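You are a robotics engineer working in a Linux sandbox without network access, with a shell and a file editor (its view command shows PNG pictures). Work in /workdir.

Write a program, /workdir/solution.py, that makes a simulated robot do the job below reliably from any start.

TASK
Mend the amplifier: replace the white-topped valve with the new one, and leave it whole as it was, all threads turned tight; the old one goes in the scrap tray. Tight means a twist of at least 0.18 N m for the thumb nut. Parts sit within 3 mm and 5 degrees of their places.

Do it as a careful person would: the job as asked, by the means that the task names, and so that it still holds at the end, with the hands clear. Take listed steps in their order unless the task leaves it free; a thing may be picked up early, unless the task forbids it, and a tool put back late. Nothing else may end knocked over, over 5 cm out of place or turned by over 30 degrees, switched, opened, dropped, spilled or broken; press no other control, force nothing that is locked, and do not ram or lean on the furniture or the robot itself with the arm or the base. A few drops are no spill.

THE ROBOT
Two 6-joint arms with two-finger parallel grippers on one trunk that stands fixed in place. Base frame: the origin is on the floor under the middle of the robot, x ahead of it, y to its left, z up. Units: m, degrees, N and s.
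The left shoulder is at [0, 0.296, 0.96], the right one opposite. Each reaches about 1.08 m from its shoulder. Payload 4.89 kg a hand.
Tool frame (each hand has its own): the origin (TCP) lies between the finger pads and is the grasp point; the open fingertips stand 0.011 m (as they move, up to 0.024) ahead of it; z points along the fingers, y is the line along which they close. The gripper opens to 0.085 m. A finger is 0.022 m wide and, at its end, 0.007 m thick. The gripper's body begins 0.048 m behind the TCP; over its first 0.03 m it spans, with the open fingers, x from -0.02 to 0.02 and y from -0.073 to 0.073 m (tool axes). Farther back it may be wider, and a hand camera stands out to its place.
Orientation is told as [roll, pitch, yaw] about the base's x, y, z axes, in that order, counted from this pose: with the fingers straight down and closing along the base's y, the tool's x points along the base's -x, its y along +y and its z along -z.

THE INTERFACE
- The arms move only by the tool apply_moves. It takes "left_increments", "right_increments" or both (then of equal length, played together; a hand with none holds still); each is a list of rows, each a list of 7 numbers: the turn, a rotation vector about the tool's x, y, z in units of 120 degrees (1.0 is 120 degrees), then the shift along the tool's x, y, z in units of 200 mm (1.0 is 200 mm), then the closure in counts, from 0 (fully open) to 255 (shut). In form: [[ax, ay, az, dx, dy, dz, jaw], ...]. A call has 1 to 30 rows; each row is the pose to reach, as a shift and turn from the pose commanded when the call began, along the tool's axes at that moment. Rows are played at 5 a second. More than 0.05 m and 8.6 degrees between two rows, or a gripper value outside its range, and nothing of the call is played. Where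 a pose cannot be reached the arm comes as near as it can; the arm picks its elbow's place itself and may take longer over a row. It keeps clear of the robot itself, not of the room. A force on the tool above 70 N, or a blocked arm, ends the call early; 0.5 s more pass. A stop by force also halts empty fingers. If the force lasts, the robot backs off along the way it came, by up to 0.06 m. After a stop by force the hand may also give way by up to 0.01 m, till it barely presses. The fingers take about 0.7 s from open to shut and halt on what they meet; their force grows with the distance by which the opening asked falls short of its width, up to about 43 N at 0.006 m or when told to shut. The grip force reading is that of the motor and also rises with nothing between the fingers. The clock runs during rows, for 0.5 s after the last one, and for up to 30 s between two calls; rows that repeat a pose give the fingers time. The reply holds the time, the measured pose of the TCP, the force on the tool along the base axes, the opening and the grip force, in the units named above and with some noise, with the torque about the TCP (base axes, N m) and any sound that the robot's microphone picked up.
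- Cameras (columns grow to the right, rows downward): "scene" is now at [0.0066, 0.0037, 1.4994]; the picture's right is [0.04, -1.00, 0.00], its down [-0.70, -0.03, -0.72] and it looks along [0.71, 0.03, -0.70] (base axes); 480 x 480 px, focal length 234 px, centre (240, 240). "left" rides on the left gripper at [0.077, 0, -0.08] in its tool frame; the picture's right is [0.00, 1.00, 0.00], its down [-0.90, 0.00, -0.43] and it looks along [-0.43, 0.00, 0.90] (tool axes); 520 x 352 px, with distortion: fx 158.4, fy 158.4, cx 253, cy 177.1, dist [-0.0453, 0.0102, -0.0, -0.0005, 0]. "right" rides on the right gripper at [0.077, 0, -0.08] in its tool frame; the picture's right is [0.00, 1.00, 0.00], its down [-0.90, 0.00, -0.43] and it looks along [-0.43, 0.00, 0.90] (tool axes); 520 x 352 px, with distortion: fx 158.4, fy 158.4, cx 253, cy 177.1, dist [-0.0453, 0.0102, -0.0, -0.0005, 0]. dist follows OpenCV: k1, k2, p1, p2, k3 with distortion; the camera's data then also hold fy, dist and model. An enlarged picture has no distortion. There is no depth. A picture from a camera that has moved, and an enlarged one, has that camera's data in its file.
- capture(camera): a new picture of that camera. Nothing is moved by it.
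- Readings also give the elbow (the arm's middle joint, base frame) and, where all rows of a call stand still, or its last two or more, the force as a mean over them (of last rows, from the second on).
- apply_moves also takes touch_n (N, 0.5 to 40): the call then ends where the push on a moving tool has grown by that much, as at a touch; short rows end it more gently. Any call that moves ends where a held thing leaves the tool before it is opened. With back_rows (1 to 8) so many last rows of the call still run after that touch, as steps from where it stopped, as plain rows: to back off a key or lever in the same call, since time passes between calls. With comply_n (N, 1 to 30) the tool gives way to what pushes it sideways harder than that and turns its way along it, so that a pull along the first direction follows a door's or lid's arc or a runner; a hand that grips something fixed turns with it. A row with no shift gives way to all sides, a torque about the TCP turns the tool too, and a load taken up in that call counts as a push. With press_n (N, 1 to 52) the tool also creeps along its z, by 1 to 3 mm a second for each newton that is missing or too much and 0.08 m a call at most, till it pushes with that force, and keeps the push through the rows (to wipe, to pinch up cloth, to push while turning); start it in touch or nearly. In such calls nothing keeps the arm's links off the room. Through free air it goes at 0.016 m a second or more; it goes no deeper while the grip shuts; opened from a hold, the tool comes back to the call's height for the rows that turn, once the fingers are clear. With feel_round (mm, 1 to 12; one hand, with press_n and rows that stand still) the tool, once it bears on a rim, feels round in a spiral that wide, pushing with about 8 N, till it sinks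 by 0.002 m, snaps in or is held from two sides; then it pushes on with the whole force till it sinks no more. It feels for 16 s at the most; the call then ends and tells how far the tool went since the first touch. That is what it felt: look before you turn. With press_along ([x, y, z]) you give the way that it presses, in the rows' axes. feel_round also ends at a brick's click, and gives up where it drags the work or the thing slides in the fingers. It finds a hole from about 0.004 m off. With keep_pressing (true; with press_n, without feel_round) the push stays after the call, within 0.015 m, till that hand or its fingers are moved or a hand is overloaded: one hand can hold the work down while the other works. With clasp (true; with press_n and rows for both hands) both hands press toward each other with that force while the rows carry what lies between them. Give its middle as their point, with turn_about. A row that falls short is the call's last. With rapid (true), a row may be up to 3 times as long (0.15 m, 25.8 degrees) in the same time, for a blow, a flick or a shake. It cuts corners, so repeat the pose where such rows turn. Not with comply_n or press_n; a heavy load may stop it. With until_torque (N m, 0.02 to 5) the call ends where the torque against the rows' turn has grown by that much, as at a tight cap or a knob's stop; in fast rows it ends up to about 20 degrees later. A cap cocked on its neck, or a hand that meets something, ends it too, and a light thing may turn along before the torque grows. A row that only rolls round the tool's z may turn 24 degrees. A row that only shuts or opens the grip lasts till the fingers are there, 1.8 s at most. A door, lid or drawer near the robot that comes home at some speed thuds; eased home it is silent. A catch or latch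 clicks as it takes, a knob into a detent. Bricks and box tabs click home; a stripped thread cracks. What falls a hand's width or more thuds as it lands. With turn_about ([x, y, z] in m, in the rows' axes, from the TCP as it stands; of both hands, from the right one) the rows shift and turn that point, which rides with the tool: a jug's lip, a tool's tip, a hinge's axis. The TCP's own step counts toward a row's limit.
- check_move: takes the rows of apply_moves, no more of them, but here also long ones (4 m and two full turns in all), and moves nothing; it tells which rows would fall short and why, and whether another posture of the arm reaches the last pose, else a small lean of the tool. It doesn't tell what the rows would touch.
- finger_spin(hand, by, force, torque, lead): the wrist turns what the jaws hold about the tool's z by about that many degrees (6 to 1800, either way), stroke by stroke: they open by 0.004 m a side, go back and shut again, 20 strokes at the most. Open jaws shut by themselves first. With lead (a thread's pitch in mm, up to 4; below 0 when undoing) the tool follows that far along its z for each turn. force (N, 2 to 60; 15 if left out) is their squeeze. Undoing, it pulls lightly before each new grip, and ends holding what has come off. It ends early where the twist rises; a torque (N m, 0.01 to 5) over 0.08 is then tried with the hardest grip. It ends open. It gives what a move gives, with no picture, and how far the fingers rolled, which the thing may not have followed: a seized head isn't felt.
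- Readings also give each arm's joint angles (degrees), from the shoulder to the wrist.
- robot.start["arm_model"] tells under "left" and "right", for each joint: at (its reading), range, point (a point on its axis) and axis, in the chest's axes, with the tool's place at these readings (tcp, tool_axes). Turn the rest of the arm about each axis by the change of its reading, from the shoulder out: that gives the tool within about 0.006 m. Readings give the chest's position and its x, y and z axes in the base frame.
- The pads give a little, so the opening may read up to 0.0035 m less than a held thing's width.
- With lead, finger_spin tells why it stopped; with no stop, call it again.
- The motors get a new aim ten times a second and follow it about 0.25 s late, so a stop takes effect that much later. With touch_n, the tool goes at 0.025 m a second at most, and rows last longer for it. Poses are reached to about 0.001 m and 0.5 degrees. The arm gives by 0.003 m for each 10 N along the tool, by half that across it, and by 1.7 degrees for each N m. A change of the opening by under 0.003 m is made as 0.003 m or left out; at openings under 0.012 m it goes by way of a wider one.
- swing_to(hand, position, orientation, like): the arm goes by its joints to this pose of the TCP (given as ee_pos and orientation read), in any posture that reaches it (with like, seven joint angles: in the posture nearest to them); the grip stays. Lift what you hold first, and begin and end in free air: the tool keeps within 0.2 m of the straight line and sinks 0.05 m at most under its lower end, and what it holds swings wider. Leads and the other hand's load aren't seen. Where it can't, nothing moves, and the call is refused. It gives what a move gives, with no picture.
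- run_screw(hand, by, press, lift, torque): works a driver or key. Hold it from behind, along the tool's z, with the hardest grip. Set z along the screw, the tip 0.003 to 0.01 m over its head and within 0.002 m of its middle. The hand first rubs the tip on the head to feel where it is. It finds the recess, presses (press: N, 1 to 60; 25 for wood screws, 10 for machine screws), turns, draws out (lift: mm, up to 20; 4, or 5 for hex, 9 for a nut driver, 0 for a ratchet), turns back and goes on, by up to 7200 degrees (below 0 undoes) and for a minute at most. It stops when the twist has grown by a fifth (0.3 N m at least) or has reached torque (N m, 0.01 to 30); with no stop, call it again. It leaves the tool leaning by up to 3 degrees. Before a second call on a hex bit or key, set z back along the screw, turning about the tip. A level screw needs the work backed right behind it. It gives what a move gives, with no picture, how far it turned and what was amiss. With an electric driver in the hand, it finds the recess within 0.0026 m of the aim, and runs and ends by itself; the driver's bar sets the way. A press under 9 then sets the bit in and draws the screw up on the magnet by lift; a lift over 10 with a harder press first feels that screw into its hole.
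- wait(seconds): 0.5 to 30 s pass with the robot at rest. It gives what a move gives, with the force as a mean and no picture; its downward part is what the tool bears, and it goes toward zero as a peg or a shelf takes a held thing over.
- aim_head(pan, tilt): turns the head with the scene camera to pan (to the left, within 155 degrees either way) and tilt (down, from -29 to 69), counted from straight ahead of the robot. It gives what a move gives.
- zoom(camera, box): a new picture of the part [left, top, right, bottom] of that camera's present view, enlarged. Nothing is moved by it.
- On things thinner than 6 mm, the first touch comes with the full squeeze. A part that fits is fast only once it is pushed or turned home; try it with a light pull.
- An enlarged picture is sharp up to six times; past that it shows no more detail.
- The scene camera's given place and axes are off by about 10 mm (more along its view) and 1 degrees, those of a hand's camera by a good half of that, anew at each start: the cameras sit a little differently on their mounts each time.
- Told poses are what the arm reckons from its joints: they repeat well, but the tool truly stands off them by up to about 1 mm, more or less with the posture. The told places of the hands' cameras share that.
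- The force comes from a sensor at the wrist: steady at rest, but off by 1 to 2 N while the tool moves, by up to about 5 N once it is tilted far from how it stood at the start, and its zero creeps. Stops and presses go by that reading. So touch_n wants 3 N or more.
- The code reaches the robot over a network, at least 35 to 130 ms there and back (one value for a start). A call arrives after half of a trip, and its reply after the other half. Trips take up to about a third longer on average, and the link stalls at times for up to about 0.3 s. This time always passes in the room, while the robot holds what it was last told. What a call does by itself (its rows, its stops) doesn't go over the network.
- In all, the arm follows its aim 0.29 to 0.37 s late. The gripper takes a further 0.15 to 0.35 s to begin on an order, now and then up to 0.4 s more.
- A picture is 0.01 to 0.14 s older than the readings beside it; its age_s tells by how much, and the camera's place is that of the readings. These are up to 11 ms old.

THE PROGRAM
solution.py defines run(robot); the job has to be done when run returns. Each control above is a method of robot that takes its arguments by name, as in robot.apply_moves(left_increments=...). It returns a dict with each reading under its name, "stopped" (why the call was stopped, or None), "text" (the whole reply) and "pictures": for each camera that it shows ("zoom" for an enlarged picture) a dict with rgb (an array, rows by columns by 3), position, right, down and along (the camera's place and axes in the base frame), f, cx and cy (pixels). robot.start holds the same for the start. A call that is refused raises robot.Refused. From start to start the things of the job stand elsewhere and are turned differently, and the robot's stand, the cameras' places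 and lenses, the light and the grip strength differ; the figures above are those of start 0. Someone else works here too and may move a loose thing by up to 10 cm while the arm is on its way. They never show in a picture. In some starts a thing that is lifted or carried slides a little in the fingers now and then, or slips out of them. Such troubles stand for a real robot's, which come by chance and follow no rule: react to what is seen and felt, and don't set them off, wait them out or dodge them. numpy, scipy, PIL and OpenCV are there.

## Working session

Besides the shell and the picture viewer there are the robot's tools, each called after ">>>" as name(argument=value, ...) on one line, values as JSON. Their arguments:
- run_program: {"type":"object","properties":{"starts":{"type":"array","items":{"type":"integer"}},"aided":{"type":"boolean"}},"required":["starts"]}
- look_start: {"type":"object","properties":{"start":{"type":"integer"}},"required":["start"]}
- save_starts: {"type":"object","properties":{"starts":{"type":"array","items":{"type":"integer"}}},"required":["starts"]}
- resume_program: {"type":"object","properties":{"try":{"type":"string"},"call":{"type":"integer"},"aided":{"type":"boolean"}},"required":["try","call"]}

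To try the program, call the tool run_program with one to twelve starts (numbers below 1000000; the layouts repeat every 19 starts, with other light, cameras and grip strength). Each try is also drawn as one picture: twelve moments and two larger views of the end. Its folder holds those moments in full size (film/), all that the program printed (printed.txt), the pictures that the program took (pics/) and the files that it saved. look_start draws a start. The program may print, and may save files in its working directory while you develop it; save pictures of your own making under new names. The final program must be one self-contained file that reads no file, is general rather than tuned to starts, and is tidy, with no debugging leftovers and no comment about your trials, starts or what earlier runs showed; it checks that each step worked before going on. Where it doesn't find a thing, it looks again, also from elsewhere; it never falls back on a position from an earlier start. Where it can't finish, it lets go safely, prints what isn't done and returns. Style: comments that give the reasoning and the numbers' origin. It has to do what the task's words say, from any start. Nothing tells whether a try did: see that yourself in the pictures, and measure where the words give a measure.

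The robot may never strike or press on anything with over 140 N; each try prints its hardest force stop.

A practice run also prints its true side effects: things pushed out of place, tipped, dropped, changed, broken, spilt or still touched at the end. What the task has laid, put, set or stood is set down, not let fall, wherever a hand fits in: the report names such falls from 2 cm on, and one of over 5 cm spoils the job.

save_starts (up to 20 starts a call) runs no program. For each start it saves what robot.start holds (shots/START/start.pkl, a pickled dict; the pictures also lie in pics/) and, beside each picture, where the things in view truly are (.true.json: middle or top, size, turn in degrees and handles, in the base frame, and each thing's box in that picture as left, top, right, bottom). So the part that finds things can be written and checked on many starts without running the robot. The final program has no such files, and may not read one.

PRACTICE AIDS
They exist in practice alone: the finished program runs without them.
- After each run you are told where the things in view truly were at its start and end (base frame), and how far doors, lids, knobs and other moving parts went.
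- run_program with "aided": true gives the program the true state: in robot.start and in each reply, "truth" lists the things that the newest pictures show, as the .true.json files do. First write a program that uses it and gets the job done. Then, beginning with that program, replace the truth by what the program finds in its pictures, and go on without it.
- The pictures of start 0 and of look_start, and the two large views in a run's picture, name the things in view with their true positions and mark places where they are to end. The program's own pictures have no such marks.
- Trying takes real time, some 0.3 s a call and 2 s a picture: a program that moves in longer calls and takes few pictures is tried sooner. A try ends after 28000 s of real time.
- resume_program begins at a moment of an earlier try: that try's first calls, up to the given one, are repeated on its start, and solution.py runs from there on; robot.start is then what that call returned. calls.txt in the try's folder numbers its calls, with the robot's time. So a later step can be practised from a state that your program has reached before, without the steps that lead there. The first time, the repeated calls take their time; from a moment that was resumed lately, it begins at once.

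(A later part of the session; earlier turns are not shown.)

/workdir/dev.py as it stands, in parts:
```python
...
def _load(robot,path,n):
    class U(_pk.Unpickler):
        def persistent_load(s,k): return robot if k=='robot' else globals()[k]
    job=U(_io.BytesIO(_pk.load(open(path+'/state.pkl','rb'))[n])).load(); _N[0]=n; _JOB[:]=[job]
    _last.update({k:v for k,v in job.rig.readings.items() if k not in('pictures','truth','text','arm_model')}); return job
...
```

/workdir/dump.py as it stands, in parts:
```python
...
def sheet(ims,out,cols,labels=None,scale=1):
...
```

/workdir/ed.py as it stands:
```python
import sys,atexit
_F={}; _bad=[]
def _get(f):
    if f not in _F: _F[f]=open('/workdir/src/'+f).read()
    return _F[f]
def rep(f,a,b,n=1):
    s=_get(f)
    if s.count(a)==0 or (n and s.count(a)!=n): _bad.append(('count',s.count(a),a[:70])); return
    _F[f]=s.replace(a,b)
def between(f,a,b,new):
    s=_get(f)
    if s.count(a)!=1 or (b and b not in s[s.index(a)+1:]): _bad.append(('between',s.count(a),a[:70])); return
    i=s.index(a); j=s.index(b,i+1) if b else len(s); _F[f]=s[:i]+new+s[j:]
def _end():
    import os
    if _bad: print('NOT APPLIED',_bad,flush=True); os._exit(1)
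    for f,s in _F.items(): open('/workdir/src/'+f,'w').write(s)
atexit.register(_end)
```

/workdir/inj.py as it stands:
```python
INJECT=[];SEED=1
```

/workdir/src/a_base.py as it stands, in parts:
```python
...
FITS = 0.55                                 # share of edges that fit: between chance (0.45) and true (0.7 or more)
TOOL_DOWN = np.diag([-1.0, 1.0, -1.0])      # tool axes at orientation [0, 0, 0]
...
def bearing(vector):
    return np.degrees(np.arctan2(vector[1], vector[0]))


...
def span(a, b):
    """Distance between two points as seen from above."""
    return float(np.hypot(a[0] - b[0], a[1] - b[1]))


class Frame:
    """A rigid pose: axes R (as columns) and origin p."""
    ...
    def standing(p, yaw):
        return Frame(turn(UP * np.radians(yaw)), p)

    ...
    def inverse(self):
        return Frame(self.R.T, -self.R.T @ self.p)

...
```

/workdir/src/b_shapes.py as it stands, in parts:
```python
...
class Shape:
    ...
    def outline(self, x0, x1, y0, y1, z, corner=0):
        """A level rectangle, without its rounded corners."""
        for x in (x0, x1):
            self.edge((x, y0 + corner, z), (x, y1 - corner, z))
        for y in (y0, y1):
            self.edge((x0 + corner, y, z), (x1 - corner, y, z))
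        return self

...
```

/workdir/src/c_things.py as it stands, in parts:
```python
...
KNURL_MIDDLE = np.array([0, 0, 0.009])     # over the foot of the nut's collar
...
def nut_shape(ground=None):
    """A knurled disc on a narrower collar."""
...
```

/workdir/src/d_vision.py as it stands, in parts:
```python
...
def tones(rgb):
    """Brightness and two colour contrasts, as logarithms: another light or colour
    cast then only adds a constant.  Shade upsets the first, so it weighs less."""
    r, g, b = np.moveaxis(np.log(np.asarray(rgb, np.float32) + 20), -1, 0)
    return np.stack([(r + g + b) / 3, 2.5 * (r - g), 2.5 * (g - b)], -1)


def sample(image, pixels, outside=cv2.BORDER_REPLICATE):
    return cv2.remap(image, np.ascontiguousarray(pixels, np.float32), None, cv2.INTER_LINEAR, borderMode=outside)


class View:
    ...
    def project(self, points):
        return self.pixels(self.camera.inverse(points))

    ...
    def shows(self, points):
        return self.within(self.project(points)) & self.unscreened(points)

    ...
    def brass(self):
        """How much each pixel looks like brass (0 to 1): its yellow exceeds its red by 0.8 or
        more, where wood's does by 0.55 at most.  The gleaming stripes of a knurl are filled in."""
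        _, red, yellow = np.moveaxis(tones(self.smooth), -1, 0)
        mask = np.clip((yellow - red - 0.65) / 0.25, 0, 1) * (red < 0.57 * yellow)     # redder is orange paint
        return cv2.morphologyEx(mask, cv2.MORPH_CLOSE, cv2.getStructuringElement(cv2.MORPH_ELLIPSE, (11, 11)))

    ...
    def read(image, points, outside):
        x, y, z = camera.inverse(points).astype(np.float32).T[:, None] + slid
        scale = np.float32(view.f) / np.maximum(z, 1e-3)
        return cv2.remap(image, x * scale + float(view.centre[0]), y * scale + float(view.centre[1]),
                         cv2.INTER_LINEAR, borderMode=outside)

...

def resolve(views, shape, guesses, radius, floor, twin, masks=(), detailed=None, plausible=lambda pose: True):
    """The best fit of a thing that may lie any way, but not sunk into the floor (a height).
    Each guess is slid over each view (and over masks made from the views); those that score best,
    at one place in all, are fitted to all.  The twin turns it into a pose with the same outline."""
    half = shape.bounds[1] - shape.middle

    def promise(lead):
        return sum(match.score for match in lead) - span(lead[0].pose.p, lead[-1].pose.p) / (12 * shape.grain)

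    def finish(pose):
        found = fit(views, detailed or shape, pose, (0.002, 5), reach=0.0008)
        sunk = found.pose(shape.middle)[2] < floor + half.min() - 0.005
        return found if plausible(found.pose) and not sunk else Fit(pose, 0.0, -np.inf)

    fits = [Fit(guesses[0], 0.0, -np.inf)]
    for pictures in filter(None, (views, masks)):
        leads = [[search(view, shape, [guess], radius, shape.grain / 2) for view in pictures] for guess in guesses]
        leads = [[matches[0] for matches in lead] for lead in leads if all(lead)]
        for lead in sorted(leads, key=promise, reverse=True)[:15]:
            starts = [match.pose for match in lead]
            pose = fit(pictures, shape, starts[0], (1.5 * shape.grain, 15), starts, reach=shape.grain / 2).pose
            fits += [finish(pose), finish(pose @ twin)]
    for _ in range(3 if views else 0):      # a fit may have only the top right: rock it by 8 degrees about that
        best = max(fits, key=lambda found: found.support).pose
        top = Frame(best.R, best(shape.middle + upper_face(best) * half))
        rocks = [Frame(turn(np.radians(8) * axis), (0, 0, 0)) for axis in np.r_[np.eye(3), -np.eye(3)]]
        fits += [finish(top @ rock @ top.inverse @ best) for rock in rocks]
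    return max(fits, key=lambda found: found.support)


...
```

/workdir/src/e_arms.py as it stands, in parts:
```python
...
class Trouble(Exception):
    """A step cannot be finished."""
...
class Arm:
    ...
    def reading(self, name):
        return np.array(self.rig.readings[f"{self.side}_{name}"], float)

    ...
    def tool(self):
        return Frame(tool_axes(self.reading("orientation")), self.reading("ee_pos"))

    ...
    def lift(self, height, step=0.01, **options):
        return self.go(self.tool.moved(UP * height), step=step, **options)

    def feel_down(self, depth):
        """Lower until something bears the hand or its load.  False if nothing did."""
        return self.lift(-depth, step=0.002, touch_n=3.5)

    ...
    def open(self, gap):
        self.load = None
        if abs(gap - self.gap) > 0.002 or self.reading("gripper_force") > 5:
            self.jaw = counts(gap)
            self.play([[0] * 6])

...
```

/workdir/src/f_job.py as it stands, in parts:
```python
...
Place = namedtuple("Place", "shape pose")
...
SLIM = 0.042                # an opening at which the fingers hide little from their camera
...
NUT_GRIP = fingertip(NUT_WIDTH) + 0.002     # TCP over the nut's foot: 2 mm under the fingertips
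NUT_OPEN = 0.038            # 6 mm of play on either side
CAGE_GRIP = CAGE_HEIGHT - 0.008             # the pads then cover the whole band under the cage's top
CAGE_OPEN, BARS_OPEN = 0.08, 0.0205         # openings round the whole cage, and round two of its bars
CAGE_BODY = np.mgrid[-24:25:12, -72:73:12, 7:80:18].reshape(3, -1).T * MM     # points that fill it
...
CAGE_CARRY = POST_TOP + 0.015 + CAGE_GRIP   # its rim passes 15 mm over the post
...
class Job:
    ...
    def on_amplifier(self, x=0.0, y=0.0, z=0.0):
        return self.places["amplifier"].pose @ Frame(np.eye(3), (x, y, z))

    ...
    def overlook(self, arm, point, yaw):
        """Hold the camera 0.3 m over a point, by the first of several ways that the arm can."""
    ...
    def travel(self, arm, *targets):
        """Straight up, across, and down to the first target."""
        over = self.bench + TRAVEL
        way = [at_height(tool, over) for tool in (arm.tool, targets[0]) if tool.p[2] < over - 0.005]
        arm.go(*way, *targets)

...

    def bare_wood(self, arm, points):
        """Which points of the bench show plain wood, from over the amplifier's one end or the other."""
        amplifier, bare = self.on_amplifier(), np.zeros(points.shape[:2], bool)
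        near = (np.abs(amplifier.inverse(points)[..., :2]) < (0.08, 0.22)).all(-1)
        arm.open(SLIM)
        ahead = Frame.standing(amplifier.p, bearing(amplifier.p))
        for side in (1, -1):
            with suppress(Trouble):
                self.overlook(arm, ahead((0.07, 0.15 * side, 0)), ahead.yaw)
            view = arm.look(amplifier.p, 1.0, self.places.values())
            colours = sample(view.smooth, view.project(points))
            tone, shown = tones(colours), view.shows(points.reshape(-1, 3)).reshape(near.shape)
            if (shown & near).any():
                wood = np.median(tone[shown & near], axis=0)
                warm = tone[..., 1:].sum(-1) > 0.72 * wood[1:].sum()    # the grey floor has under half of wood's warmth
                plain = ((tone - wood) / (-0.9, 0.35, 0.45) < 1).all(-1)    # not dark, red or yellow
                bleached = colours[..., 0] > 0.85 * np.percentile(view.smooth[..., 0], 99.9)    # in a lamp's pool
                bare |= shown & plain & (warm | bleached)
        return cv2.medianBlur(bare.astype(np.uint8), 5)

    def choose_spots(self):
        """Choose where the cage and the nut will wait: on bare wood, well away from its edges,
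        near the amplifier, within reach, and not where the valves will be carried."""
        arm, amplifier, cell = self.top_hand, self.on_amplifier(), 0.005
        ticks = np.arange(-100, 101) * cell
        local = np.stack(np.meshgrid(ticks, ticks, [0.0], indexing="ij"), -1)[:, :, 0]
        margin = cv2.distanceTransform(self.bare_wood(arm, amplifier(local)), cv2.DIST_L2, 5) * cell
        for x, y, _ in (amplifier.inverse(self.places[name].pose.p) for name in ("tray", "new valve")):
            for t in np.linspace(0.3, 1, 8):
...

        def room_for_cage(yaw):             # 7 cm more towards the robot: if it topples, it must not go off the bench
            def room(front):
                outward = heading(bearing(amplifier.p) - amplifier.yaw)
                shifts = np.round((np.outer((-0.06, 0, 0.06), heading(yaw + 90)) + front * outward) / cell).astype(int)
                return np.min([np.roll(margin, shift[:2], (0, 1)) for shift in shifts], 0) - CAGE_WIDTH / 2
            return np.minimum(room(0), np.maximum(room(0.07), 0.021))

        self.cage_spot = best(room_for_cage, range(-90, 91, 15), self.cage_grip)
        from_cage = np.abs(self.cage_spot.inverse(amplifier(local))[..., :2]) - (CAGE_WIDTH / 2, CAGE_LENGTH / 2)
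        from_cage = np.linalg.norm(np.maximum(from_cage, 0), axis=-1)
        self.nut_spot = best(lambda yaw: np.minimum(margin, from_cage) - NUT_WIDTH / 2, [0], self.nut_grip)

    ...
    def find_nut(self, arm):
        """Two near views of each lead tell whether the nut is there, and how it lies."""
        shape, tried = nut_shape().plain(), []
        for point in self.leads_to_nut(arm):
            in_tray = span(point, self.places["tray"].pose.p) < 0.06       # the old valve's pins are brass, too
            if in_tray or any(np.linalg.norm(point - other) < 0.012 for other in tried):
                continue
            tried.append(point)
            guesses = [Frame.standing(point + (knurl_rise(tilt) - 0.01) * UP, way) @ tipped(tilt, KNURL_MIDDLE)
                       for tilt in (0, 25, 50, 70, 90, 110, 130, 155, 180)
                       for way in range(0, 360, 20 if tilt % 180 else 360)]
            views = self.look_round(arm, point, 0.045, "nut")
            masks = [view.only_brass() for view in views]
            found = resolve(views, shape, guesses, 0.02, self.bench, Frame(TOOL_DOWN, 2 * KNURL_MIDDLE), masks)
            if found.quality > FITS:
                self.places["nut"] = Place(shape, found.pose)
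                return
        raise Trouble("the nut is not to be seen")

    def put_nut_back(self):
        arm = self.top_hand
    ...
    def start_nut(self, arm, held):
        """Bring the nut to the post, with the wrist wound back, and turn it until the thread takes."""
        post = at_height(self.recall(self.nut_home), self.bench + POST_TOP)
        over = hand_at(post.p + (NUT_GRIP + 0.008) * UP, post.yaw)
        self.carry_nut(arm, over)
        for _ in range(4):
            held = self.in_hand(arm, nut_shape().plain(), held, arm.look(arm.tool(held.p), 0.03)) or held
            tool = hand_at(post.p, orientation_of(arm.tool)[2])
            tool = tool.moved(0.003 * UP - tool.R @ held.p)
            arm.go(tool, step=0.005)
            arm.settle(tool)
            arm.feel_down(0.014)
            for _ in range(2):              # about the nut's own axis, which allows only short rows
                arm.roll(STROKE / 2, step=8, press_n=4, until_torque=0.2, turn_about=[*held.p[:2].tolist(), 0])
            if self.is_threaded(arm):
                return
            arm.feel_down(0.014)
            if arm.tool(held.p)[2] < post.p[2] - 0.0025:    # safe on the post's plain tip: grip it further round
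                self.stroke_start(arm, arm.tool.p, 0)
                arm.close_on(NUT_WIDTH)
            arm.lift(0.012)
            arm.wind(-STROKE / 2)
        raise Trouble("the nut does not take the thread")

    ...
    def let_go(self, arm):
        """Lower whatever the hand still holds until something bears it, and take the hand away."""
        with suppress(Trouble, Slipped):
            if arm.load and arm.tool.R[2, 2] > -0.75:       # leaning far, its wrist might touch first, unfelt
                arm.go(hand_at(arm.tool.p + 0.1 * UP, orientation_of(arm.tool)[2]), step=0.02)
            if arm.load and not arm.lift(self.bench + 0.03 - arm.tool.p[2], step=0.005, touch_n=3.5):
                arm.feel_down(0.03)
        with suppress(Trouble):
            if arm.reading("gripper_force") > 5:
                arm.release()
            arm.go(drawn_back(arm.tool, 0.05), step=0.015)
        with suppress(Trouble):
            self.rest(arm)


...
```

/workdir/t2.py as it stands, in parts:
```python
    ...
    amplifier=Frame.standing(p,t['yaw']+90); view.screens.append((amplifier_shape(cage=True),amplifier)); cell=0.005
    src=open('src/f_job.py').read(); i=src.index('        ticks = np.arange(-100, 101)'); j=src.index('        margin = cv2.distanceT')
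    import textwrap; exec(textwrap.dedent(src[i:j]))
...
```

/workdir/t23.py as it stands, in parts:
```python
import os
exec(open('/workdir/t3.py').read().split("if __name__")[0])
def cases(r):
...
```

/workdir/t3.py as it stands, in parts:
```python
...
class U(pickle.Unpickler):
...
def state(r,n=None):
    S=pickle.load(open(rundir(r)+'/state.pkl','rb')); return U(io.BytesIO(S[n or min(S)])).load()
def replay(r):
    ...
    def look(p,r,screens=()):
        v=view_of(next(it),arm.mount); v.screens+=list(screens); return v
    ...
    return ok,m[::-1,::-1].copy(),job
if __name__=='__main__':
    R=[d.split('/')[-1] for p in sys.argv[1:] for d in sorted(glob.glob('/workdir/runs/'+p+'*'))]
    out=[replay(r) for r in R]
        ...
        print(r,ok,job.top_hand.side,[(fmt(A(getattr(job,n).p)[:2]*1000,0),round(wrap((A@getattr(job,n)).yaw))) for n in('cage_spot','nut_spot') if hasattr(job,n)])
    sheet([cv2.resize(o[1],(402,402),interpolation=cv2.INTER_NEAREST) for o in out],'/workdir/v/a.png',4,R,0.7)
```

```bash
cd /workdir && cat > p1.py <<'E'
from ed import *
between('f_job.py','''    def bare_wood(self, arm, points):''','''    def choose_spots(self):''','''    def bare_wood(self, arm, points):
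        """Which points of a grid, its rows running from front to back, show the bench's plain wood
        from over the amplifier's one end or the other.  A lamp's pool bleaches the wood, but a
        well lit floor looks the same, so nothing counts that lies in front of all that is surely wood."""
        amplifier = self.on_amplifier()
        near = (np.abs(amplifier.inverse(points)[..., :2]) < (0.08, 0.22)).all(-1)
        likely, sure = np.zeros((2, *near.shape), np.uint8)
        arm.open(SLIM)
        ahead = Frame.standing(amplifier.p, bearing(amplifier.p))
        for side in (1, -1):
            with suppress(Trouble):
                self.overlook(arm, ahead((0.07, 0.15 * side, 0)), ahead.yaw)
            view = arm.look(amplifier.p, 1.0, self.places.values())
            colours = sample(view.smooth, view.project(points))
            tone, shown = tones(colours), view.shows(points.reshape(-1, 3)).reshape(near.shape)
            if (shown & near).any():
                wood = np.median(tone[shown & near], axis=0)
                warmth = tone[..., 1:].sum(-1) / wood[1:].sum()         # the grey floor has 0.3 to 0.65
                plain = shown & ((tone - wood) / (-0.9, 0.35, 0.45) < 1).all(-1)    # not dark, red or yellow
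                bleached = colours[..., 0] > 0.85 * np.percentile(view.smooth[..., 0], 99.9)
                likely |= plain & ((warmth > 0.72) | bleached)
                sure |= plain & (warmth > 0.78)
        return cv2.medianBlur(likely, 5) & np.maximum.accumulate(cv2.medianBlur(sure, 5))

''')
rep('d_vision.py','''def resolve(views, shape, guesses, radius, floor, twin, masks=(), detailed=None, plausible=lambda pose: True):
    """The best fit of a thing that may lie any way, but not sunk into the floor (a height).
    Each guess is slid over each view (and over masks made from the views); those that score best,
    at one place in all, are fitted to all.  The twin turns it into a pose with the same outline."""''','''def resolve(views, shape, guesses, radius, floor, twin, masks=(), tries=15, detailed=None, plausible=lambda _: True):
    """The best fit of a thing that may lie any way, but not sunk into the floor (a height).  Each guess
    is slid over each view (and over masks made from the views); so many tries that score best,
    at one place in all, are fitted to all.  The twin turns it into a pose with the same outline."""''')
rep('d_vision.py','reverse=True)[:15]:','reverse=True)[:tries]:')
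between('f_job.py','''            found = resolve(views, shape, guesses, 0.02, self.bench''','''        raise Trouble("the nut is not to be seen")

    def put_nut_back''','''            # The knurl's gleaming stripes can push the right guess far down the ranking.  So where
            # brass shows (the nut fills 2 % of such a view), all guesses get their try in the end.
            for tries in [15] + [len(guesses)] * any(view.brass().mean() > 0.004 for view in views):
                found = resolve(views, shape, guesses, 0.02, self.bench, flipped, masks, tries)
                if found.quality > NUT_FITS:
                    self.places["nut"] = Place(shape, found.pose)
                    return
''')
rep('f_job.py','''        shape, tried = nut_shape().plain(), []
''','''        shape, flipped, tried = nut_shape().plain(), Frame(TOOL_DOWN, 2 * KNURL_MIDDLE), []
''')
rep('f_job.py','''NUT_OPEN = 0.038            # 6 mm of play on either side
''','''NUT_OPEN = 0.038            # 6 mm of play on either side
NUT_FITS = 0.65             # over FITS, because it is nearly alike both ways up: the wrong way still fits by 0.6
''')
between('f_job.py','''            if arm.load and not arm.lift(self.bench + 0.03''','''        with suppress(Trouble):
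            if arm.reading("gripper_force")''','''            for _ in range(2):
                depth = arm.tool.p[2] - self.bench - 0.03
                if not arm.load or arm.lift(-depth, step=0.005, touch_n=3.5) or arm.feel_down(0.03):
                    break
                over_amplifier = self.on_amplifier(0, -0.04, CAGE_CARRY).p      # it was past the bench's edge
                self.travel(arm, Frame(arm.tool.R, over_amplifier))
''')
E
python3 p1.py; python3 build.py inj.py dev.py; cat > t26.py <<'E'
import os
exec(open('/workdir/t3.py').read().split("if __name__")[0])
from multiprocessing import Pool
R=[d.split('/')[-1] for p in sys.argv[1:] for d in sorted(glob.glob('/workdir/runs/'+p+'*')) if os.path.exists(d+'/state.pkl')]
def f(r):
    old=state(r); ok,m,job=replay(r); d=[round(1000*span(getattr(old,n).p,getattr(job,n).p)) for n in('cage_spot','nut_spot')]
    return m[30:170],f"{r[-3:]} {d if max(d)>5 else ''} {'' if ok else 'FAIL'}"
out=Pool(2).map(f,R); sheet([o[0] for o in out],'/workdir/v/a.png',8,[o[1] for o in out],1)
E
OMP_NUM_THREADS=1 timeout 570 python3 t26.py 047 048 049 050 051
```

```text
2028 lines
```

View /workdir/v/a.png

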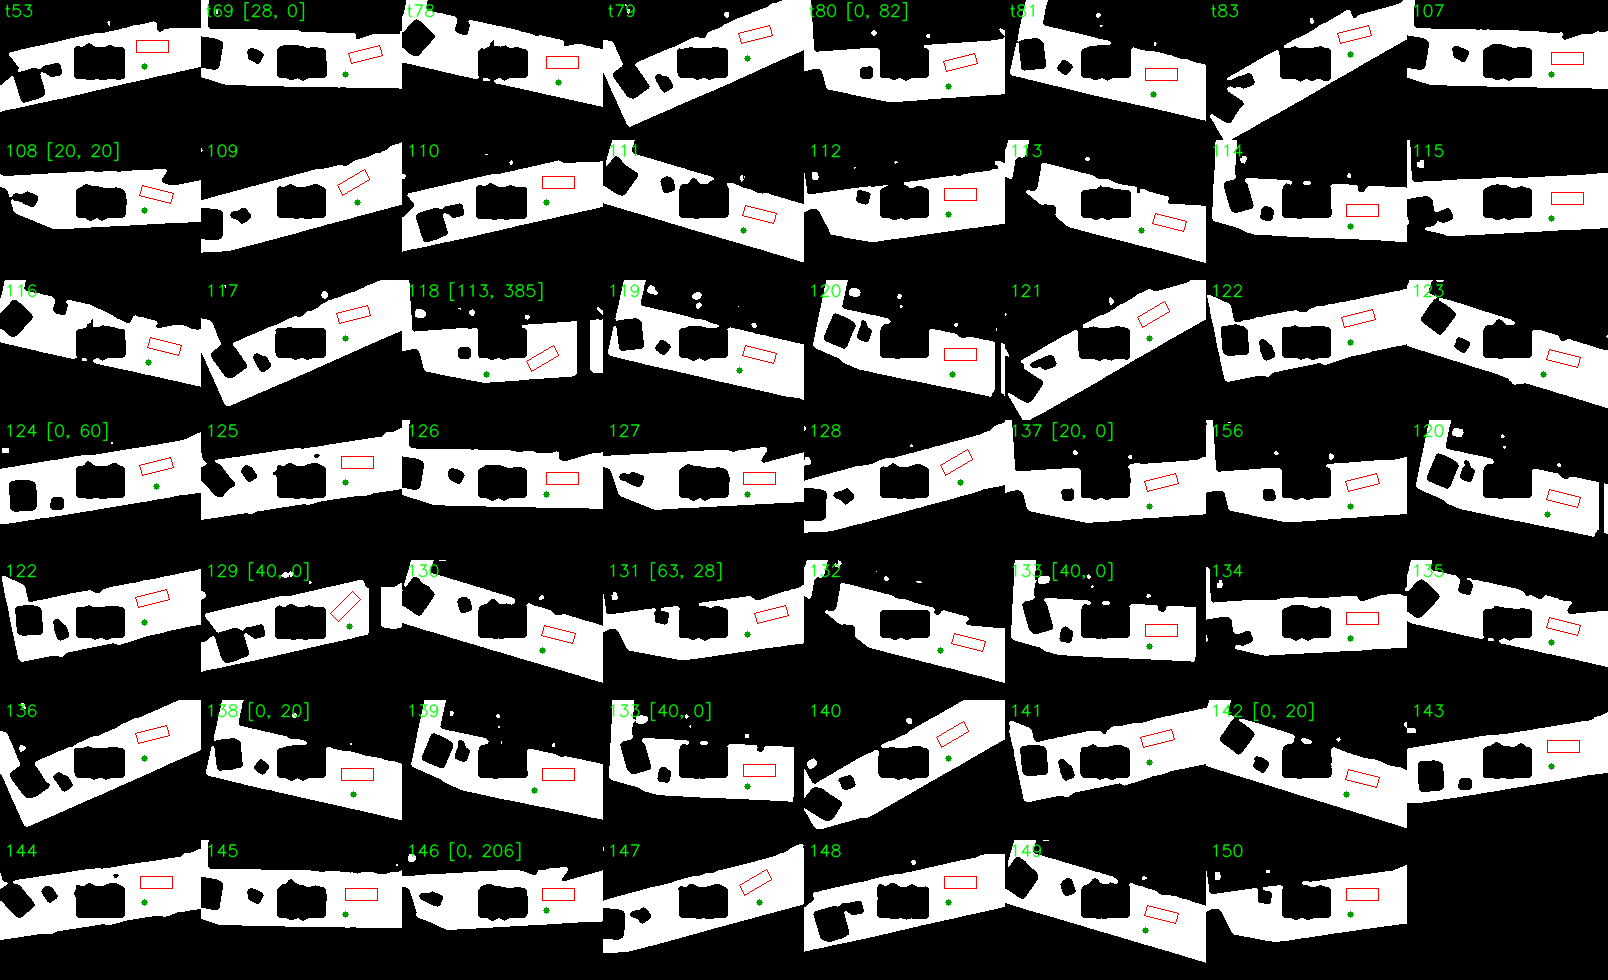

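```bash
cd /workdir && cat > p1.py <<'E'
from ed import *
between('f_job.py','''                warmth = tone[..., 1:].sum(-1) / wood''','''    def choose_spots(self):''','''                warm = tone[..., 1:].sum(-1) > 0.72 * wood[1:].sum()    # the grey floor has about half wood's warmth
                plain = shown & ((tone - wood) / (-0.9, 0.35, 0.45) < 1).all(-1)    # not dark, red or yellow
                bleached = colours[..., 0] > 0.85 * np.percentile(view.smooth[..., 0], 99.9)
                likely |= plain & (warm | bleached)
                sure |= plain & warm
        behind = np.maximum.accumulate(cv2.medianBlur(sure, 5))
        return cv2.medianBlur(likely, 5) & cv2.morphologyEx(behind, cv2.MORPH_CLOSE, np.ones((1, 41)))

''')
E
python3 p1.py; python3 build.py inj.py dev.py; OMP_NUM_THREADS=1 timeout 570 python3 t26.py 047_start69 048_start118 049_start120 049_start119 050_start129 050_start131 051_start133 051_start146
```

```text
2029 lines
```

View /workdir/v/a.png

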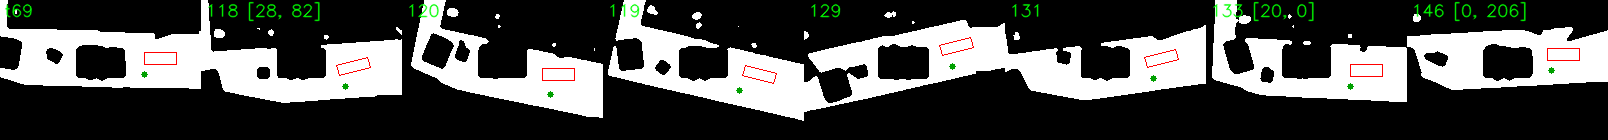

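>>> run_program(starts=[133,146,151,152,153,154,155,157,158,159,160,161])

```text
start 133: the program ran to its end; ended at 475 s after 233 calls; force stops 0; side effects: none; picture: runs/052_start133/film.png
truly, at the start (base frame, m): guitar amplifier middle [0.753, -0.169, 0.926], turned -87.0 degrees; valve cage middle [0.732, -0.17, 0.948], turned -87.0 degrees; brown output valve middle [0.734, -0.213, 0.934], turned -87.0 degrees; new valve middle [0.702, 0.025, 0.904], turned -98.0 degrees; thumb nut middle [0.732, -0.17, 0.998], turned -87.0 degrees; white-topped valve middle [0.73, -0.127, 0.937], turned -87.0 degrees; scrap top [0.781, 0.16, 0.854], turned -71.0 degrees
truly, at the end (base frame, m): guitar amplifier middle [0.753, -0.169, 0.926], turned -87.0 degrees; valve cage middle [0.732, -0.17, 0.948], turned -87.0 degrees; brown output valve middle [0.734, -0.213, 0.934], turned -87.0 degrees; new valve middle [0.73, -0.127, 0.937], turned -87.0 degrees; thumb nut middle [0.732, -0.17, 0.998], turned -119.0 degrees; white-topped valve middle [0.763, 0.158, 0.87], turned 108.0 degrees; scrap top [0.781, 0.16, 0.854], turned -71.0 degrees
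truly, parts that move: a string tuning key turns from -3600 (shut) to 1080 (open) degrees: 0 at the start, 0 to 0 on the way, 0 at the end; d string tuning key turns from -3600 (shut) to 1080 (open) degrees: 0 at the start, 0 to 0 on the way, 0 at the end; tuner power key slides from 0 (shut) to 2 (open) mm: -0 at the start, -0 to -0 on the way, -0 at the end; low e string tuning key turns from -3600 (shut) to 1080 (open) degrees: 0 at the start, 0 to 0 on the way, 0 at the end
170.4 take_off_cage/park_cage/carry_cage ['stopped in row 6 (right hand): the held thing left the tool; the commanded ']
The amplifier is mended.
time 474.9

start 146: the program ran to its end; ended at 473 s after 222 calls; force stops 0; side effects: none; picture: runs/052_start146/film.png
truly, at the start (base frame, m): guitar amplifier middle [0.551, -0.242, 0.926], turned -93.0 degrees; valve cage middle [0.53, -0.241, 0.948], turned -93.0 degrees; brown output valve middle [0.527, -0.284, 0.934], turned -93.0 degrees; new valve middle [0.601, 0.086, 0.904], turned -115.0 degrees; thumb nut middle [0.53, -0.241, 0.998], turned -93.0 degrees; white-topped valve middle [0.532, -0.198, 0.937], turned -93.0 degrees; scrap top [0.584, 0.251, 0.854], turned -76.0 degrees
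truly, at the end (base frame, m): guitar amplifier middle [0.551, -0.242, 0.926], turned -93.0 degrees; valve cage middle [0.53, -0.24, 0.948], turned -93.0 degrees; brown output valve middle [0.527, -0.284, 0.934], turned -93.0 degrees; new valve middle [0.532, -0.198, 0.937], turned -93.0 degrees; thumb nut middle [0.53, -0.241, 0.998], turned -163.0 degrees; white-topped valve middle [0.586, 0.251, 0.87], turned 103.0 degrees; scrap top [0.584, 0.251, 0.854], turned -76.0 degrees; scrap tray middle [0.584, 0.251, 0.865], turned -76.0 degrees
truly, parts that move: tuner power key slides from 0 (shut) to 2 (open) mm: -0 at the start, -0 to -0 on the way, -0 at the end; d string tuning key turns from -3600 (shut) to 1080 (open) degrees: 0 at the start, 0 to 0 on the way, 0 at the end; low e string tuning key turns from -3600 (shut) to 1080 (open) degrees: 0 at the start, 0 to 0 on the way, 0 at the end; a string tuning key turns from -3600 (shut) to 1080 (open) degrees: 0 at the start, 0 to 0 on the way, 0 at the end
The amplifier is mended.
time 473.1

start 151: the program ran to its end; ended at 460 s after 231 calls; force stops 0; side effects: none; picture: runs/052_start151/film.png
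truly, at the start (base frame, m): guitar amplifier middle [0.496, -0.204, 0.926], turned -75.0 degrees; valve cage middle [0.475, -0.209, 0.948], turned -75.0 degrees; brown output valve middle [0.486, -0.251, 0.934], turned -75.0 degrees; new valve middle [0.403, 0.058, 0.904], turned -82.0 degrees; thumb nut middle [0.475, -0.209, 0.998], turned -75.0 degrees; white-topped valve middle [0.464, -0.167, 0.937], turned -75.0 degrees; scrap top [0.546, 0.202, 0.854], turned -86.0 degrees; valve holder middle [0.403, 0.058, 0.861], turned -82.0 degrees; scrap tray middle [0.546, 0.202, 0.865], turned -86.0 degrees; guitar pick middle [0.659, -0.325, 0.857], turned -70.0 degrees
truly, at the end (base frame, m): guitar amplifier middle [0.496, -0.204, 0.926], turned -75.0 degrees; valve cage middle [0.475, -0.209, 0.948], turned -76.0 degrees; brown output valve middle [0.486, -0.251, 0.934], turned -75.0 degrees; new valve middle [0.464, -0.168, 0.937], turned -75.0 degrees; thumb nut middle [0.475, -0.209, 0.998], turned -107.0 degrees; white-topped valve middle [0.545, 0.194, 0.87], turned 93.0 degrees; scrap top [0.546, 0.202, 0.854], turned -86.0 degrees; scrap tray middle [0.546, 0.202, 0.865], turned -86.0 degrees
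truly, parts that move: tuner power key slides from 0 (shut) to 2 (open) mm: -0 at the start, -0 to -0 on the way, -0 at the end; a string tuning key turns from -3600 (shut) to 1080 (open) degrees: 0 at the start, 0 to 0 on the way, 0 at the end; d string tuning key turns from -3600 (shut) to 1080 (open) degrees: 0 at the start, 0 to 0 on the way, 0 at the end; low e string tuning key turns from -3600 (shut) to 1080 (open) degrees: 0 at the start, 0 to 0 on the way, 0 at the end
The amplifier is mended.
time 459.8

start 152: the program ran to its end; ended at 448 s after 221 calls; force stops 0; side effects: none; picture: runs/052_start152/film.png
truly, at the start (base frame, m): guitar amplifier middle [0.753, -0.169, 0.926], turned -87.0 degrees; valve cage middle [0.732, -0.17, 0.948], turned -87.0 degrees; brown output valve middle [0.734, -0.213, 0.934], turned -87.0 degrees; new valve middle [0.702, 0.025, 0.904], turned -98.0 degrees; thumb nut middle [0.732, -0.17, 0.998], turned -87.0 degrees; white-topped valve middle [0.73, -0.127, 0.937], turned -87.0 degrees; scrap top [0.781, 0.16, 0.854], turned -71.0 degrees; valve holder middle [0.702, 0.025, 0.861], turned -98.0 degrees
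truly, at the end (base frame, m): guitar amplifier middle [0.753, -0.169, 0.926], turned -87.0 degrees; valve cage middle [0.733, -0.169, 0.948], turned -87.0 degrees; brown output valve middle [0.734, -0.213, 0.934], turned -87.0 degrees; new valve middle [0.73, -0.127, 0.937], turned -87.0 degrees; thumb nut middle [0.732, -0.17, 0.998], turned -73.0 degrees; white-topped valve middle [0.777, 0.16, 0.87], turned 108.0 degrees; scrap top [0.781, 0.16, 0.854], turned -71.0 degrees
truly, parts that move: a string tuning key turns from -3600 (shut) to 1080 (open) degrees: 0 at the start, 0 to 0 on the way, 0 at the end; d string tuning key turns from -3600 (shut) to 1080 (open) degrees: 0 at the start, 0 to 0 on the way, 0 at the end; tuner power key slides from 0 (shut) to 2 (open) mm: -0 at the start, -0 to -0 on the way, -0 at the end; low e string tuning key turns from -3600 (shut) to 1080 (open) degrees: 0 at the start, 0 to 0 on the way, 0 at the end
The amplifier is mended.
time 447.8

start 153: the program ran to its end; ended at 441 s after 223 calls; force stops 0; side effects: none; picture: runs/052_start153/film.png
truly, at the start (base frame, m): guitar amplifier middle [0.633, -0.173, 0.926], turned -93.0 degrees; valve cage middle [0.612, -0.172, 0.948], turned -93.0 degrees; brown output valve middle [0.61, -0.214, 0.934], turned -93.0 degrees; new valve middle [0.606, 0.125, 0.904], turned -72.0 degrees; thumb nut middle [0.612, -0.172, 0.998], turned -93.0 degrees; white-topped valve middle [0.614, -0.129, 0.937], turned -93.0 degrees; scrap top [0.623, 0.242, 0.854], turned -84.0 degrees; valve holder middle [0.606, 0.125, 0.861], turned -72.0 degrees; scrap tray middle [0.623, 0.242, 0.865], turned -84.0 degrees
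truly, at the end (base frame, m): guitar amplifier middle [0.633, -0.173, 0.926], turned -93.0 degrees; valve cage middle [0.613, -0.171, 0.948], turned -93.0 degrees; brown output valve middle [0.61, -0.215, 0.934], turned -93.0 degrees; new valve middle [0.614, -0.129, 0.937], turned -93.0 degrees; thumb nut middle [0.612, -0.172, 0.998], turned -176.0 degrees; white-topped valve middle [0.617, 0.24, 0.87], turned 96.0 degrees; scrap top [0.623, 0.242, 0.854], turned -84.0 degrees; scrap tray middle [0.623, 0.242, 0.865], turned -84.0 degrees
truly, parts that move: tuner power key slides from 0 (shut) to 2 (open) mm: -0 at the start, -0 to -0 on the way, -0 at the end; d string tuning key turns from -3600 (shut) to 1080 (open) degrees: 0 at the start, 0 to 0 on the way, 0 at the end; low e string tuning key turns from -3600 (shut) to 1080 (open) degrees: 0 at the start, 0 to 0 on the way, 0 at the end; a string tuning key turns from -3600 (shut) to 1080 (open) degrees: 0 at the start, 0 to 0 on the way, 0 at the end
The amplifier is mended.
time 440.8

start 154: the program ran to its end; ended at 437 s after 221 calls; force stops 0; side effects: none; picture: runs/052_start154/film.png
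truly, at the start (base frame, m): guitar amplifier middle [0.637, -0.14, 0.926], turned -78.0 degrees; valve cage middle [0.617, -0.144, 0.948], turned -78.0 degrees; brown output valve middle [0.626, -0.186, 0.934], turned -78.0 degrees; new valve middle [0.78, 0.092, 0.904], turned -94.0 degrees; thumb nut middle [0.617, -0.144, 0.998], turned -78.0 degrees; white-topped valve middle [0.608, -0.102, 0.937], turned -78.0 degrees; scrap top [0.677, 0.293, 0.854], turned -120.0 degrees; scrap tray middle [0.677, 0.293, 0.865], turned -120.0 degrees
truly, at the end (base frame, m): guitar amplifier middle [0.637, -0.14, 0.926], turned -78.0 degrees; valve cage middle [0.617, -0.144, 0.948], turned -78.0 degrees; brown output valve middle [0.626, -0.186, 0.934], turned -78.0 degrees; new valve middle [0.607, -0.102, 0.937], turned -78.0 degrees; thumb nut middle [0.617, -0.144, 0.998], turned -67.0 degrees; white-topped valve middle [0.681, 0.292, 0.87], turned 61.0 degrees; scrap top [0.678, 0.293, 0.854], turned -120.0 degrees
truly, parts that move: tuner power key slides from 0 (shut) to 2 (open) mm: -0 at the start, -0 to -0 on the way, -0 at the end; low e string tuning key turns from -3600 (shut) to 1080 (open) degrees: 0 at the start, 0 to 0 on the way, 0 at the end; a string tuning key turns from -3600 (shut) to 1080 (open) degrees: 0 at the start, 0 to 0 on the way, 0 at the end; d string tuning key turns from -3600 (shut) to 1080 (open) degrees: 0 at the start, 0 to 0 on the way, 0 at the end
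The amplifier is mended.
time 436.6

start 155: the program ran to its end; ended at 441 s after 225 calls; force stops 0; side effects: none; picture: runs/052_start155/film.png
truly, at the start (base frame, m): guitar amplifier middle [0.678, -0.069, 0.926], turned -114.0 degrees; valve cage middle [0.659, -0.061, 0.948], turned -114.0 degrees; brown output valve middle [0.642, -0.1, 0.934], turned -114.0 degrees; new valve middle [0.667, 0.138, 0.904], turned -82.0 degrees; thumb nut middle [0.659, -0.061, 0.998], turned -114.0 degrees; white-topped valve middle [0.676, -0.021, 0.937], turned -114.0 degrees; scrap top [0.746, 0.277, 0.854], turned -78.0 degrees; valve holder middle [0.667, 0.138, 0.861], turned -82.0 degrees
truly, at the end (base frame, m): guitar amplifier middle [0.678, -0.069, 0.926], turned -114.0 degrees; valve cage middle [0.659, -0.06, 0.948], turned -114.0 degrees; brown output valve middle [0.642, -0.1, 0.934], turned -114.0 degrees; new valve middle [0.676, -0.021, 0.937], turned -114.0 degrees; thumb nut middle [0.659, -0.061, 0.998], turned -154.0 degrees; white-topped valve middle [0.757, 0.291, 0.87], turned 102.0 degrees; scrap top [0.746, 0.277, 0.854], turned -78.0 degrees
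truly, parts that move: a string tuning key turns from -3600 (shut) to 1080 (open) degrees: 0 at the start, 0 to 0 on the way, 0 at the end; d string tuning key turns from -3600 (shut) to 1080 (open) degrees: 0 at the start, 0 to 0 on the way, 0 at the end; tuner power key slides from 0 (shut) to 2 (open) mm: -0 at the start, -0 to -0 on the way, -0 at the end; low e string tuning key turns from -3600 (shut) to 1080 (open) degrees: 0 at the start, 0 to 0 on the way, 0 at the end
The amplifier is mended.
time 440.8

start 157: the program ran to its end; ended at 426 s after 223 calls; force stops 0; side effects: none; picture: runs/052_start157/film.png
truly, at the start (base frame, m): guitar amplifier middle [0.651, -0.058, 0.926], turned -77.0 degrees; valve cage middle [0.63, -0.063, 0.948], turned -77.0 degrees; brown output valve middle [0.64, -0.105, 0.934], turned -77.0 degrees; new valve middle [0.601, 0.135, 0.904], turned -114.0 degrees; thumb nut middle [0.63, -0.063, 0.998], turned -77.0 degrees; white-topped valve middle [0.62, -0.021, 0.937], turned -77.0 degrees; scrap top [0.623, 0.297, 0.854], turned -71.0 degrees
truly, at the end (base frame, m): guitar amplifier middle [0.65, -0.058, 0.926], turned -77.0 degrees; valve cage middle [0.63, -0.063, 0.948], turned -77.0 degrees; brown output valve middle [0.64, -0.105, 0.934], turned -77.0 degrees; new valve middle [0.62, -0.021, 0.937], turned -77.0 degrees; thumb nut middle [0.63, -0.063, 0.998], turned -107.0 degrees; white-topped valve middle [0.624, 0.296, 0.87], turned 108.0 degrees; scrap top [0.623, 0.297, 0.854], turned -71.0 degrees; scrap tray middle [0.623, 0.297, 0.865], turned -71.0 degrees
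truly, parts that move: a string tuning key turns from -3600 (shut) to 1080 (open) degrees: 0 at the start, 0 to 0 on the way, 0 at the end; d string tuning key turns from -3600 (shut) to 1080 (open) degrees: 0 at the start, 0 to 0 on the way, 0 at the end; tuner power key slides from 0 (shut) to 2 (open) mm: -0 at the start, -0 to -0 on the way, -0 at the end; low e string tuning key turns from -3600 (shut) to 1080 (open) degrees: 0 at the start, 0 to 0 on the way, 0 at the end
The amplifier is mended.
time 425.8

start 158: the program ran to its end; ended at 446 s after 218 calls; force stops 0; side effects: none; picture: runs/052_start158/film.png
truly, at the start (base frame, m): guitar amplifier middle [0.758, -0.148, 0.926], turned -78.0 degrees; valve cage middle [0.738, -0.153, 0.948], turned -78.0 degrees; brown output valve middle [0.747, -0.195, 0.934], turned -78.0 degrees; new valve middle [0.771, 0.058, 0.904], turned -97.0 degrees; thumb nut middle [0.738, -0.153, 0.998], turned -78.0 degrees; white-topped valve middle [0.729, -0.111, 0.937], turned -78.0 degrees; scrap top [0.761, 0.17, 0.854], turned -101.0 degrees
truly, at the end (base frame, m): guitar amplifier middle [0.758, -0.148, 0.926], turned -78.0 degrees; valve cage middle [0.737, -0.153, 0.948], turned -78.0 degrees; brown output valve middle [0.747, -0.195, 0.934], turned -78.0 degrees; new valve middle [0.729, -0.111, 0.937], turned -78.0 degrees; thumb nut middle [0.738, -0.153, 0.998], turned -70.0 degrees; white-topped valve middle [0.757, 0.171, 0.87], turned 68.0 degrees; scrap top [0.761, 0.17, 0.854], turned -101.0 degrees
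truly, parts that move: a string tuning key turns from -3600 (shut) to 1080 (open) degrees: 0 at the start, 0 to 0 on the way, 0 at the end; d string tuning key turns from -3600 (shut) to 1080 (open) degrees: 0 at the start, 0 to 0 on the way, 0 at the end; tuner power key slides from 0 (shut) to 2 (open) mm: -0 at the start, -0 to -0 on the way, -0 at the end; low e string tuning key turns from -3600 (shut) to 1080 (open) degrees: 0 at the start, 0 to 0 on the way, 0 at the end
The amplifier is mended.
time 445.8

start 159: the program ran to its end; ended at 491 s after 232 calls; force stops 0; side effects: none; picture: runs/052_start159/film.png
truly, at the start (base frame, m): guitar amplifier middle [0.731, -0.193, 0.926], turned -120.0 degrees; valve cage middle [0.713, -0.182, 0.948], turned -120.0 degrees; brown output valve middle [0.692, -0.219, 0.934], turned -120.0 degrees; new valve middle [0.801, 0.091, 0.904], turned -100.0 degrees; thumb nut middle [0.713, -0.182, 0.998], turned -120.0 degrees; white-topped valve middle [0.735, -0.145, 0.937], turned -120.0 degrees; scrap top [0.762, 0.239, 0.854], turned -63.0 degrees
truly, at the end (base frame, m): guitar amplifier middle [0.731, -0.193, 0.926], turned -120.0 degrees; valve cage middle [0.714, -0.182, 0.948], turned -120.0 degrees; brown output valve middle [0.692, -0.22, 0.934], turned -120.0 degrees; new valve middle [0.735, -0.145, 0.937], turned -120.0 degrees; thumb nut middle [0.713, -0.182, 0.998], turned -110.0 degrees; white-topped valve middle [0.762, 0.24, 0.87], turned 116.0 degrees; scrap top [0.762, 0.239, 0.854], turned -63.0 degrees
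truly, parts that move: tuner power key slides from 0 (shut) to 2 (open) mm: -0 at the start, -0 to -0 on the way, -0 at the end; low e string tuning key turns from -3600 (shut) to 1080 (open) degrees: 0 at the start, 0 to 0 on the way, 0 at the end; a string tuning key turns from -3600 (shut) to 1080 (open) degrees: 0 at the start, 0 to 0 on the way, 0 at the end; d string tuning key turns from -3600 (shut) to 1080 (open) degrees: 0 at the start, 0 to 0 on the way, 0 at the end
The amplifier is mended.
time 490.7

start 160: the program ran to its end; ended at 477 s after 236 calls; force stops 0; side effects: none; picture: runs/052_start160/film.png
truly, at the start (base frame, m): guitar amplifier middle [0.691, -0.035, 0.926], turned -102.0 degrees; valve cage middle [0.67, -0.03, 0.948], turned -102.0 degrees; brown output valve middle [0.661, -0.072, 0.934], turned -102.0 degrees; new valve middle [0.692, 0.156, 0.904], turned -81.0 degrees; thumb nut middle [0.67, -0.03, 0.998], turned -102.0 degrees; white-topped valve middle [0.679, 0.012, 0.937], turned -102.0 degrees; scrap top [0.78, 0.294, 0.854], turned -96.0 degrees
truly, at the end (base frame, m): guitar amplifier middle [0.691, -0.035, 0.926], turned -102.0 degrees; valve cage middle [0.67, -0.03, 0.948], turned -102.0 degrees; brown output valve middle [0.661, -0.072, 0.934], turned -102.0 degrees; new valve middle [0.679, 0.012, 0.937], turned -102.0 degrees; thumb nut middle [0.67, -0.03, 0.998], turned -107.0 degrees; white-topped valve middle [0.778, 0.293, 0.87], turned 74.0 degrees; scrap top [0.78, 0.294, 0.854], turned -96.0 degrees
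truly, parts that move: d string tuning key turns from -3600 (shut) to 1080 (open) degrees: 0 at the start, 0 to 0 on the way, 0 at the end; tuner power key slides from 0 (shut) to 2 (open) mm: -0 at the start, -0 to -0 on the way, -0 at the end; low e string tuning key turns from -3600 (shut) to 1080 (open) degrees: 0 at the start, 0 to 0 on the way, 0 at the end; a string tuning key turns from -3600 (shut) to 1080 (open) degrees: 0 at the start, 0 to 0 on the way, 0 at the end
The amplifier is mended.
time 476.9

start 161: the program ran to its end; ended at 438 s after 218 calls; force stops 0; side effects: none; picture: runs/052_start161/film.png
truly, at the start (base frame, m): guitar amplifier middle [0.696, -0.061, 0.926], turned -73.0 degrees; valve cage middle [0.676, -0.067, 0.948], turned -73.0 degrees; brown output valve middle [0.689, -0.108, 0.934], turned -73.0 degrees; new valve middle [0.632, 0.154, 0.904], turned -106.0 degrees; thumb nut middle [0.676, -0.067, 0.998], turned -73.0 degrees; white-topped valve middle [0.664, -0.026, 0.937], turned -73.0 degrees; scrap top [0.728, 0.298, 0.854], turned -109.0 degrees; valve holder middle [0.632, 0.154, 0.861], turned -106.0 degrees; scrap tray middle [0.728, 0.298, 0.865], turned -109.0 degrees
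truly, at the end (base frame, m): guitar amplifier middle [0.696, -0.061, 0.926], turned -73.0 degrees; valve cage middle [0.677, -0.066, 0.948], turned -73.0 degrees; brown output valve middle [0.689, -0.108, 0.934], turned -73.0 degrees; new valve middle [0.663, -0.026, 0.937], turned -73.0 degrees; thumb nut middle [0.676, -0.067, 0.998], turned -105.0 degrees; white-topped valve middle [0.737, 0.295, 0.87], turned 71.0 degrees; scrap top [0.728, 0.298, 0.854], turned -109.0 degrees
truly, parts that move: tuner power key slides from 0 (shut) to 2 (open) mm: -0 at the start, -0 to -0 on the way, -0 at the end; d string tuning key turns from -3600 (shut) to 1080 (open) degrees: 0 at the start, 0 to 0 on the way, 0 at the end; low e string tuning key turns from -3600 (shut) to 1080 (open) degrees: 0 at the start, 0 to 0 on the way, 0 at the end; a string tuning key turns from -3600 (shut) to 1080 (open) degrees: 0 at the start, 0 to 0 on the way, 0 at the end
The amplifier is mended.
time 438.3
```

```bash
cd /workdir && echo "INJECT=[('take_off_nut carry_nut',0.72,0.9),('put_nut_back carry_nut',0.3,0.6),('put_nut_back start_nut carry_nut',0.25,0.55)];SEED=3" > inj.py && python3 build.py inj.py dev.py
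```

```text
2029 lines
```

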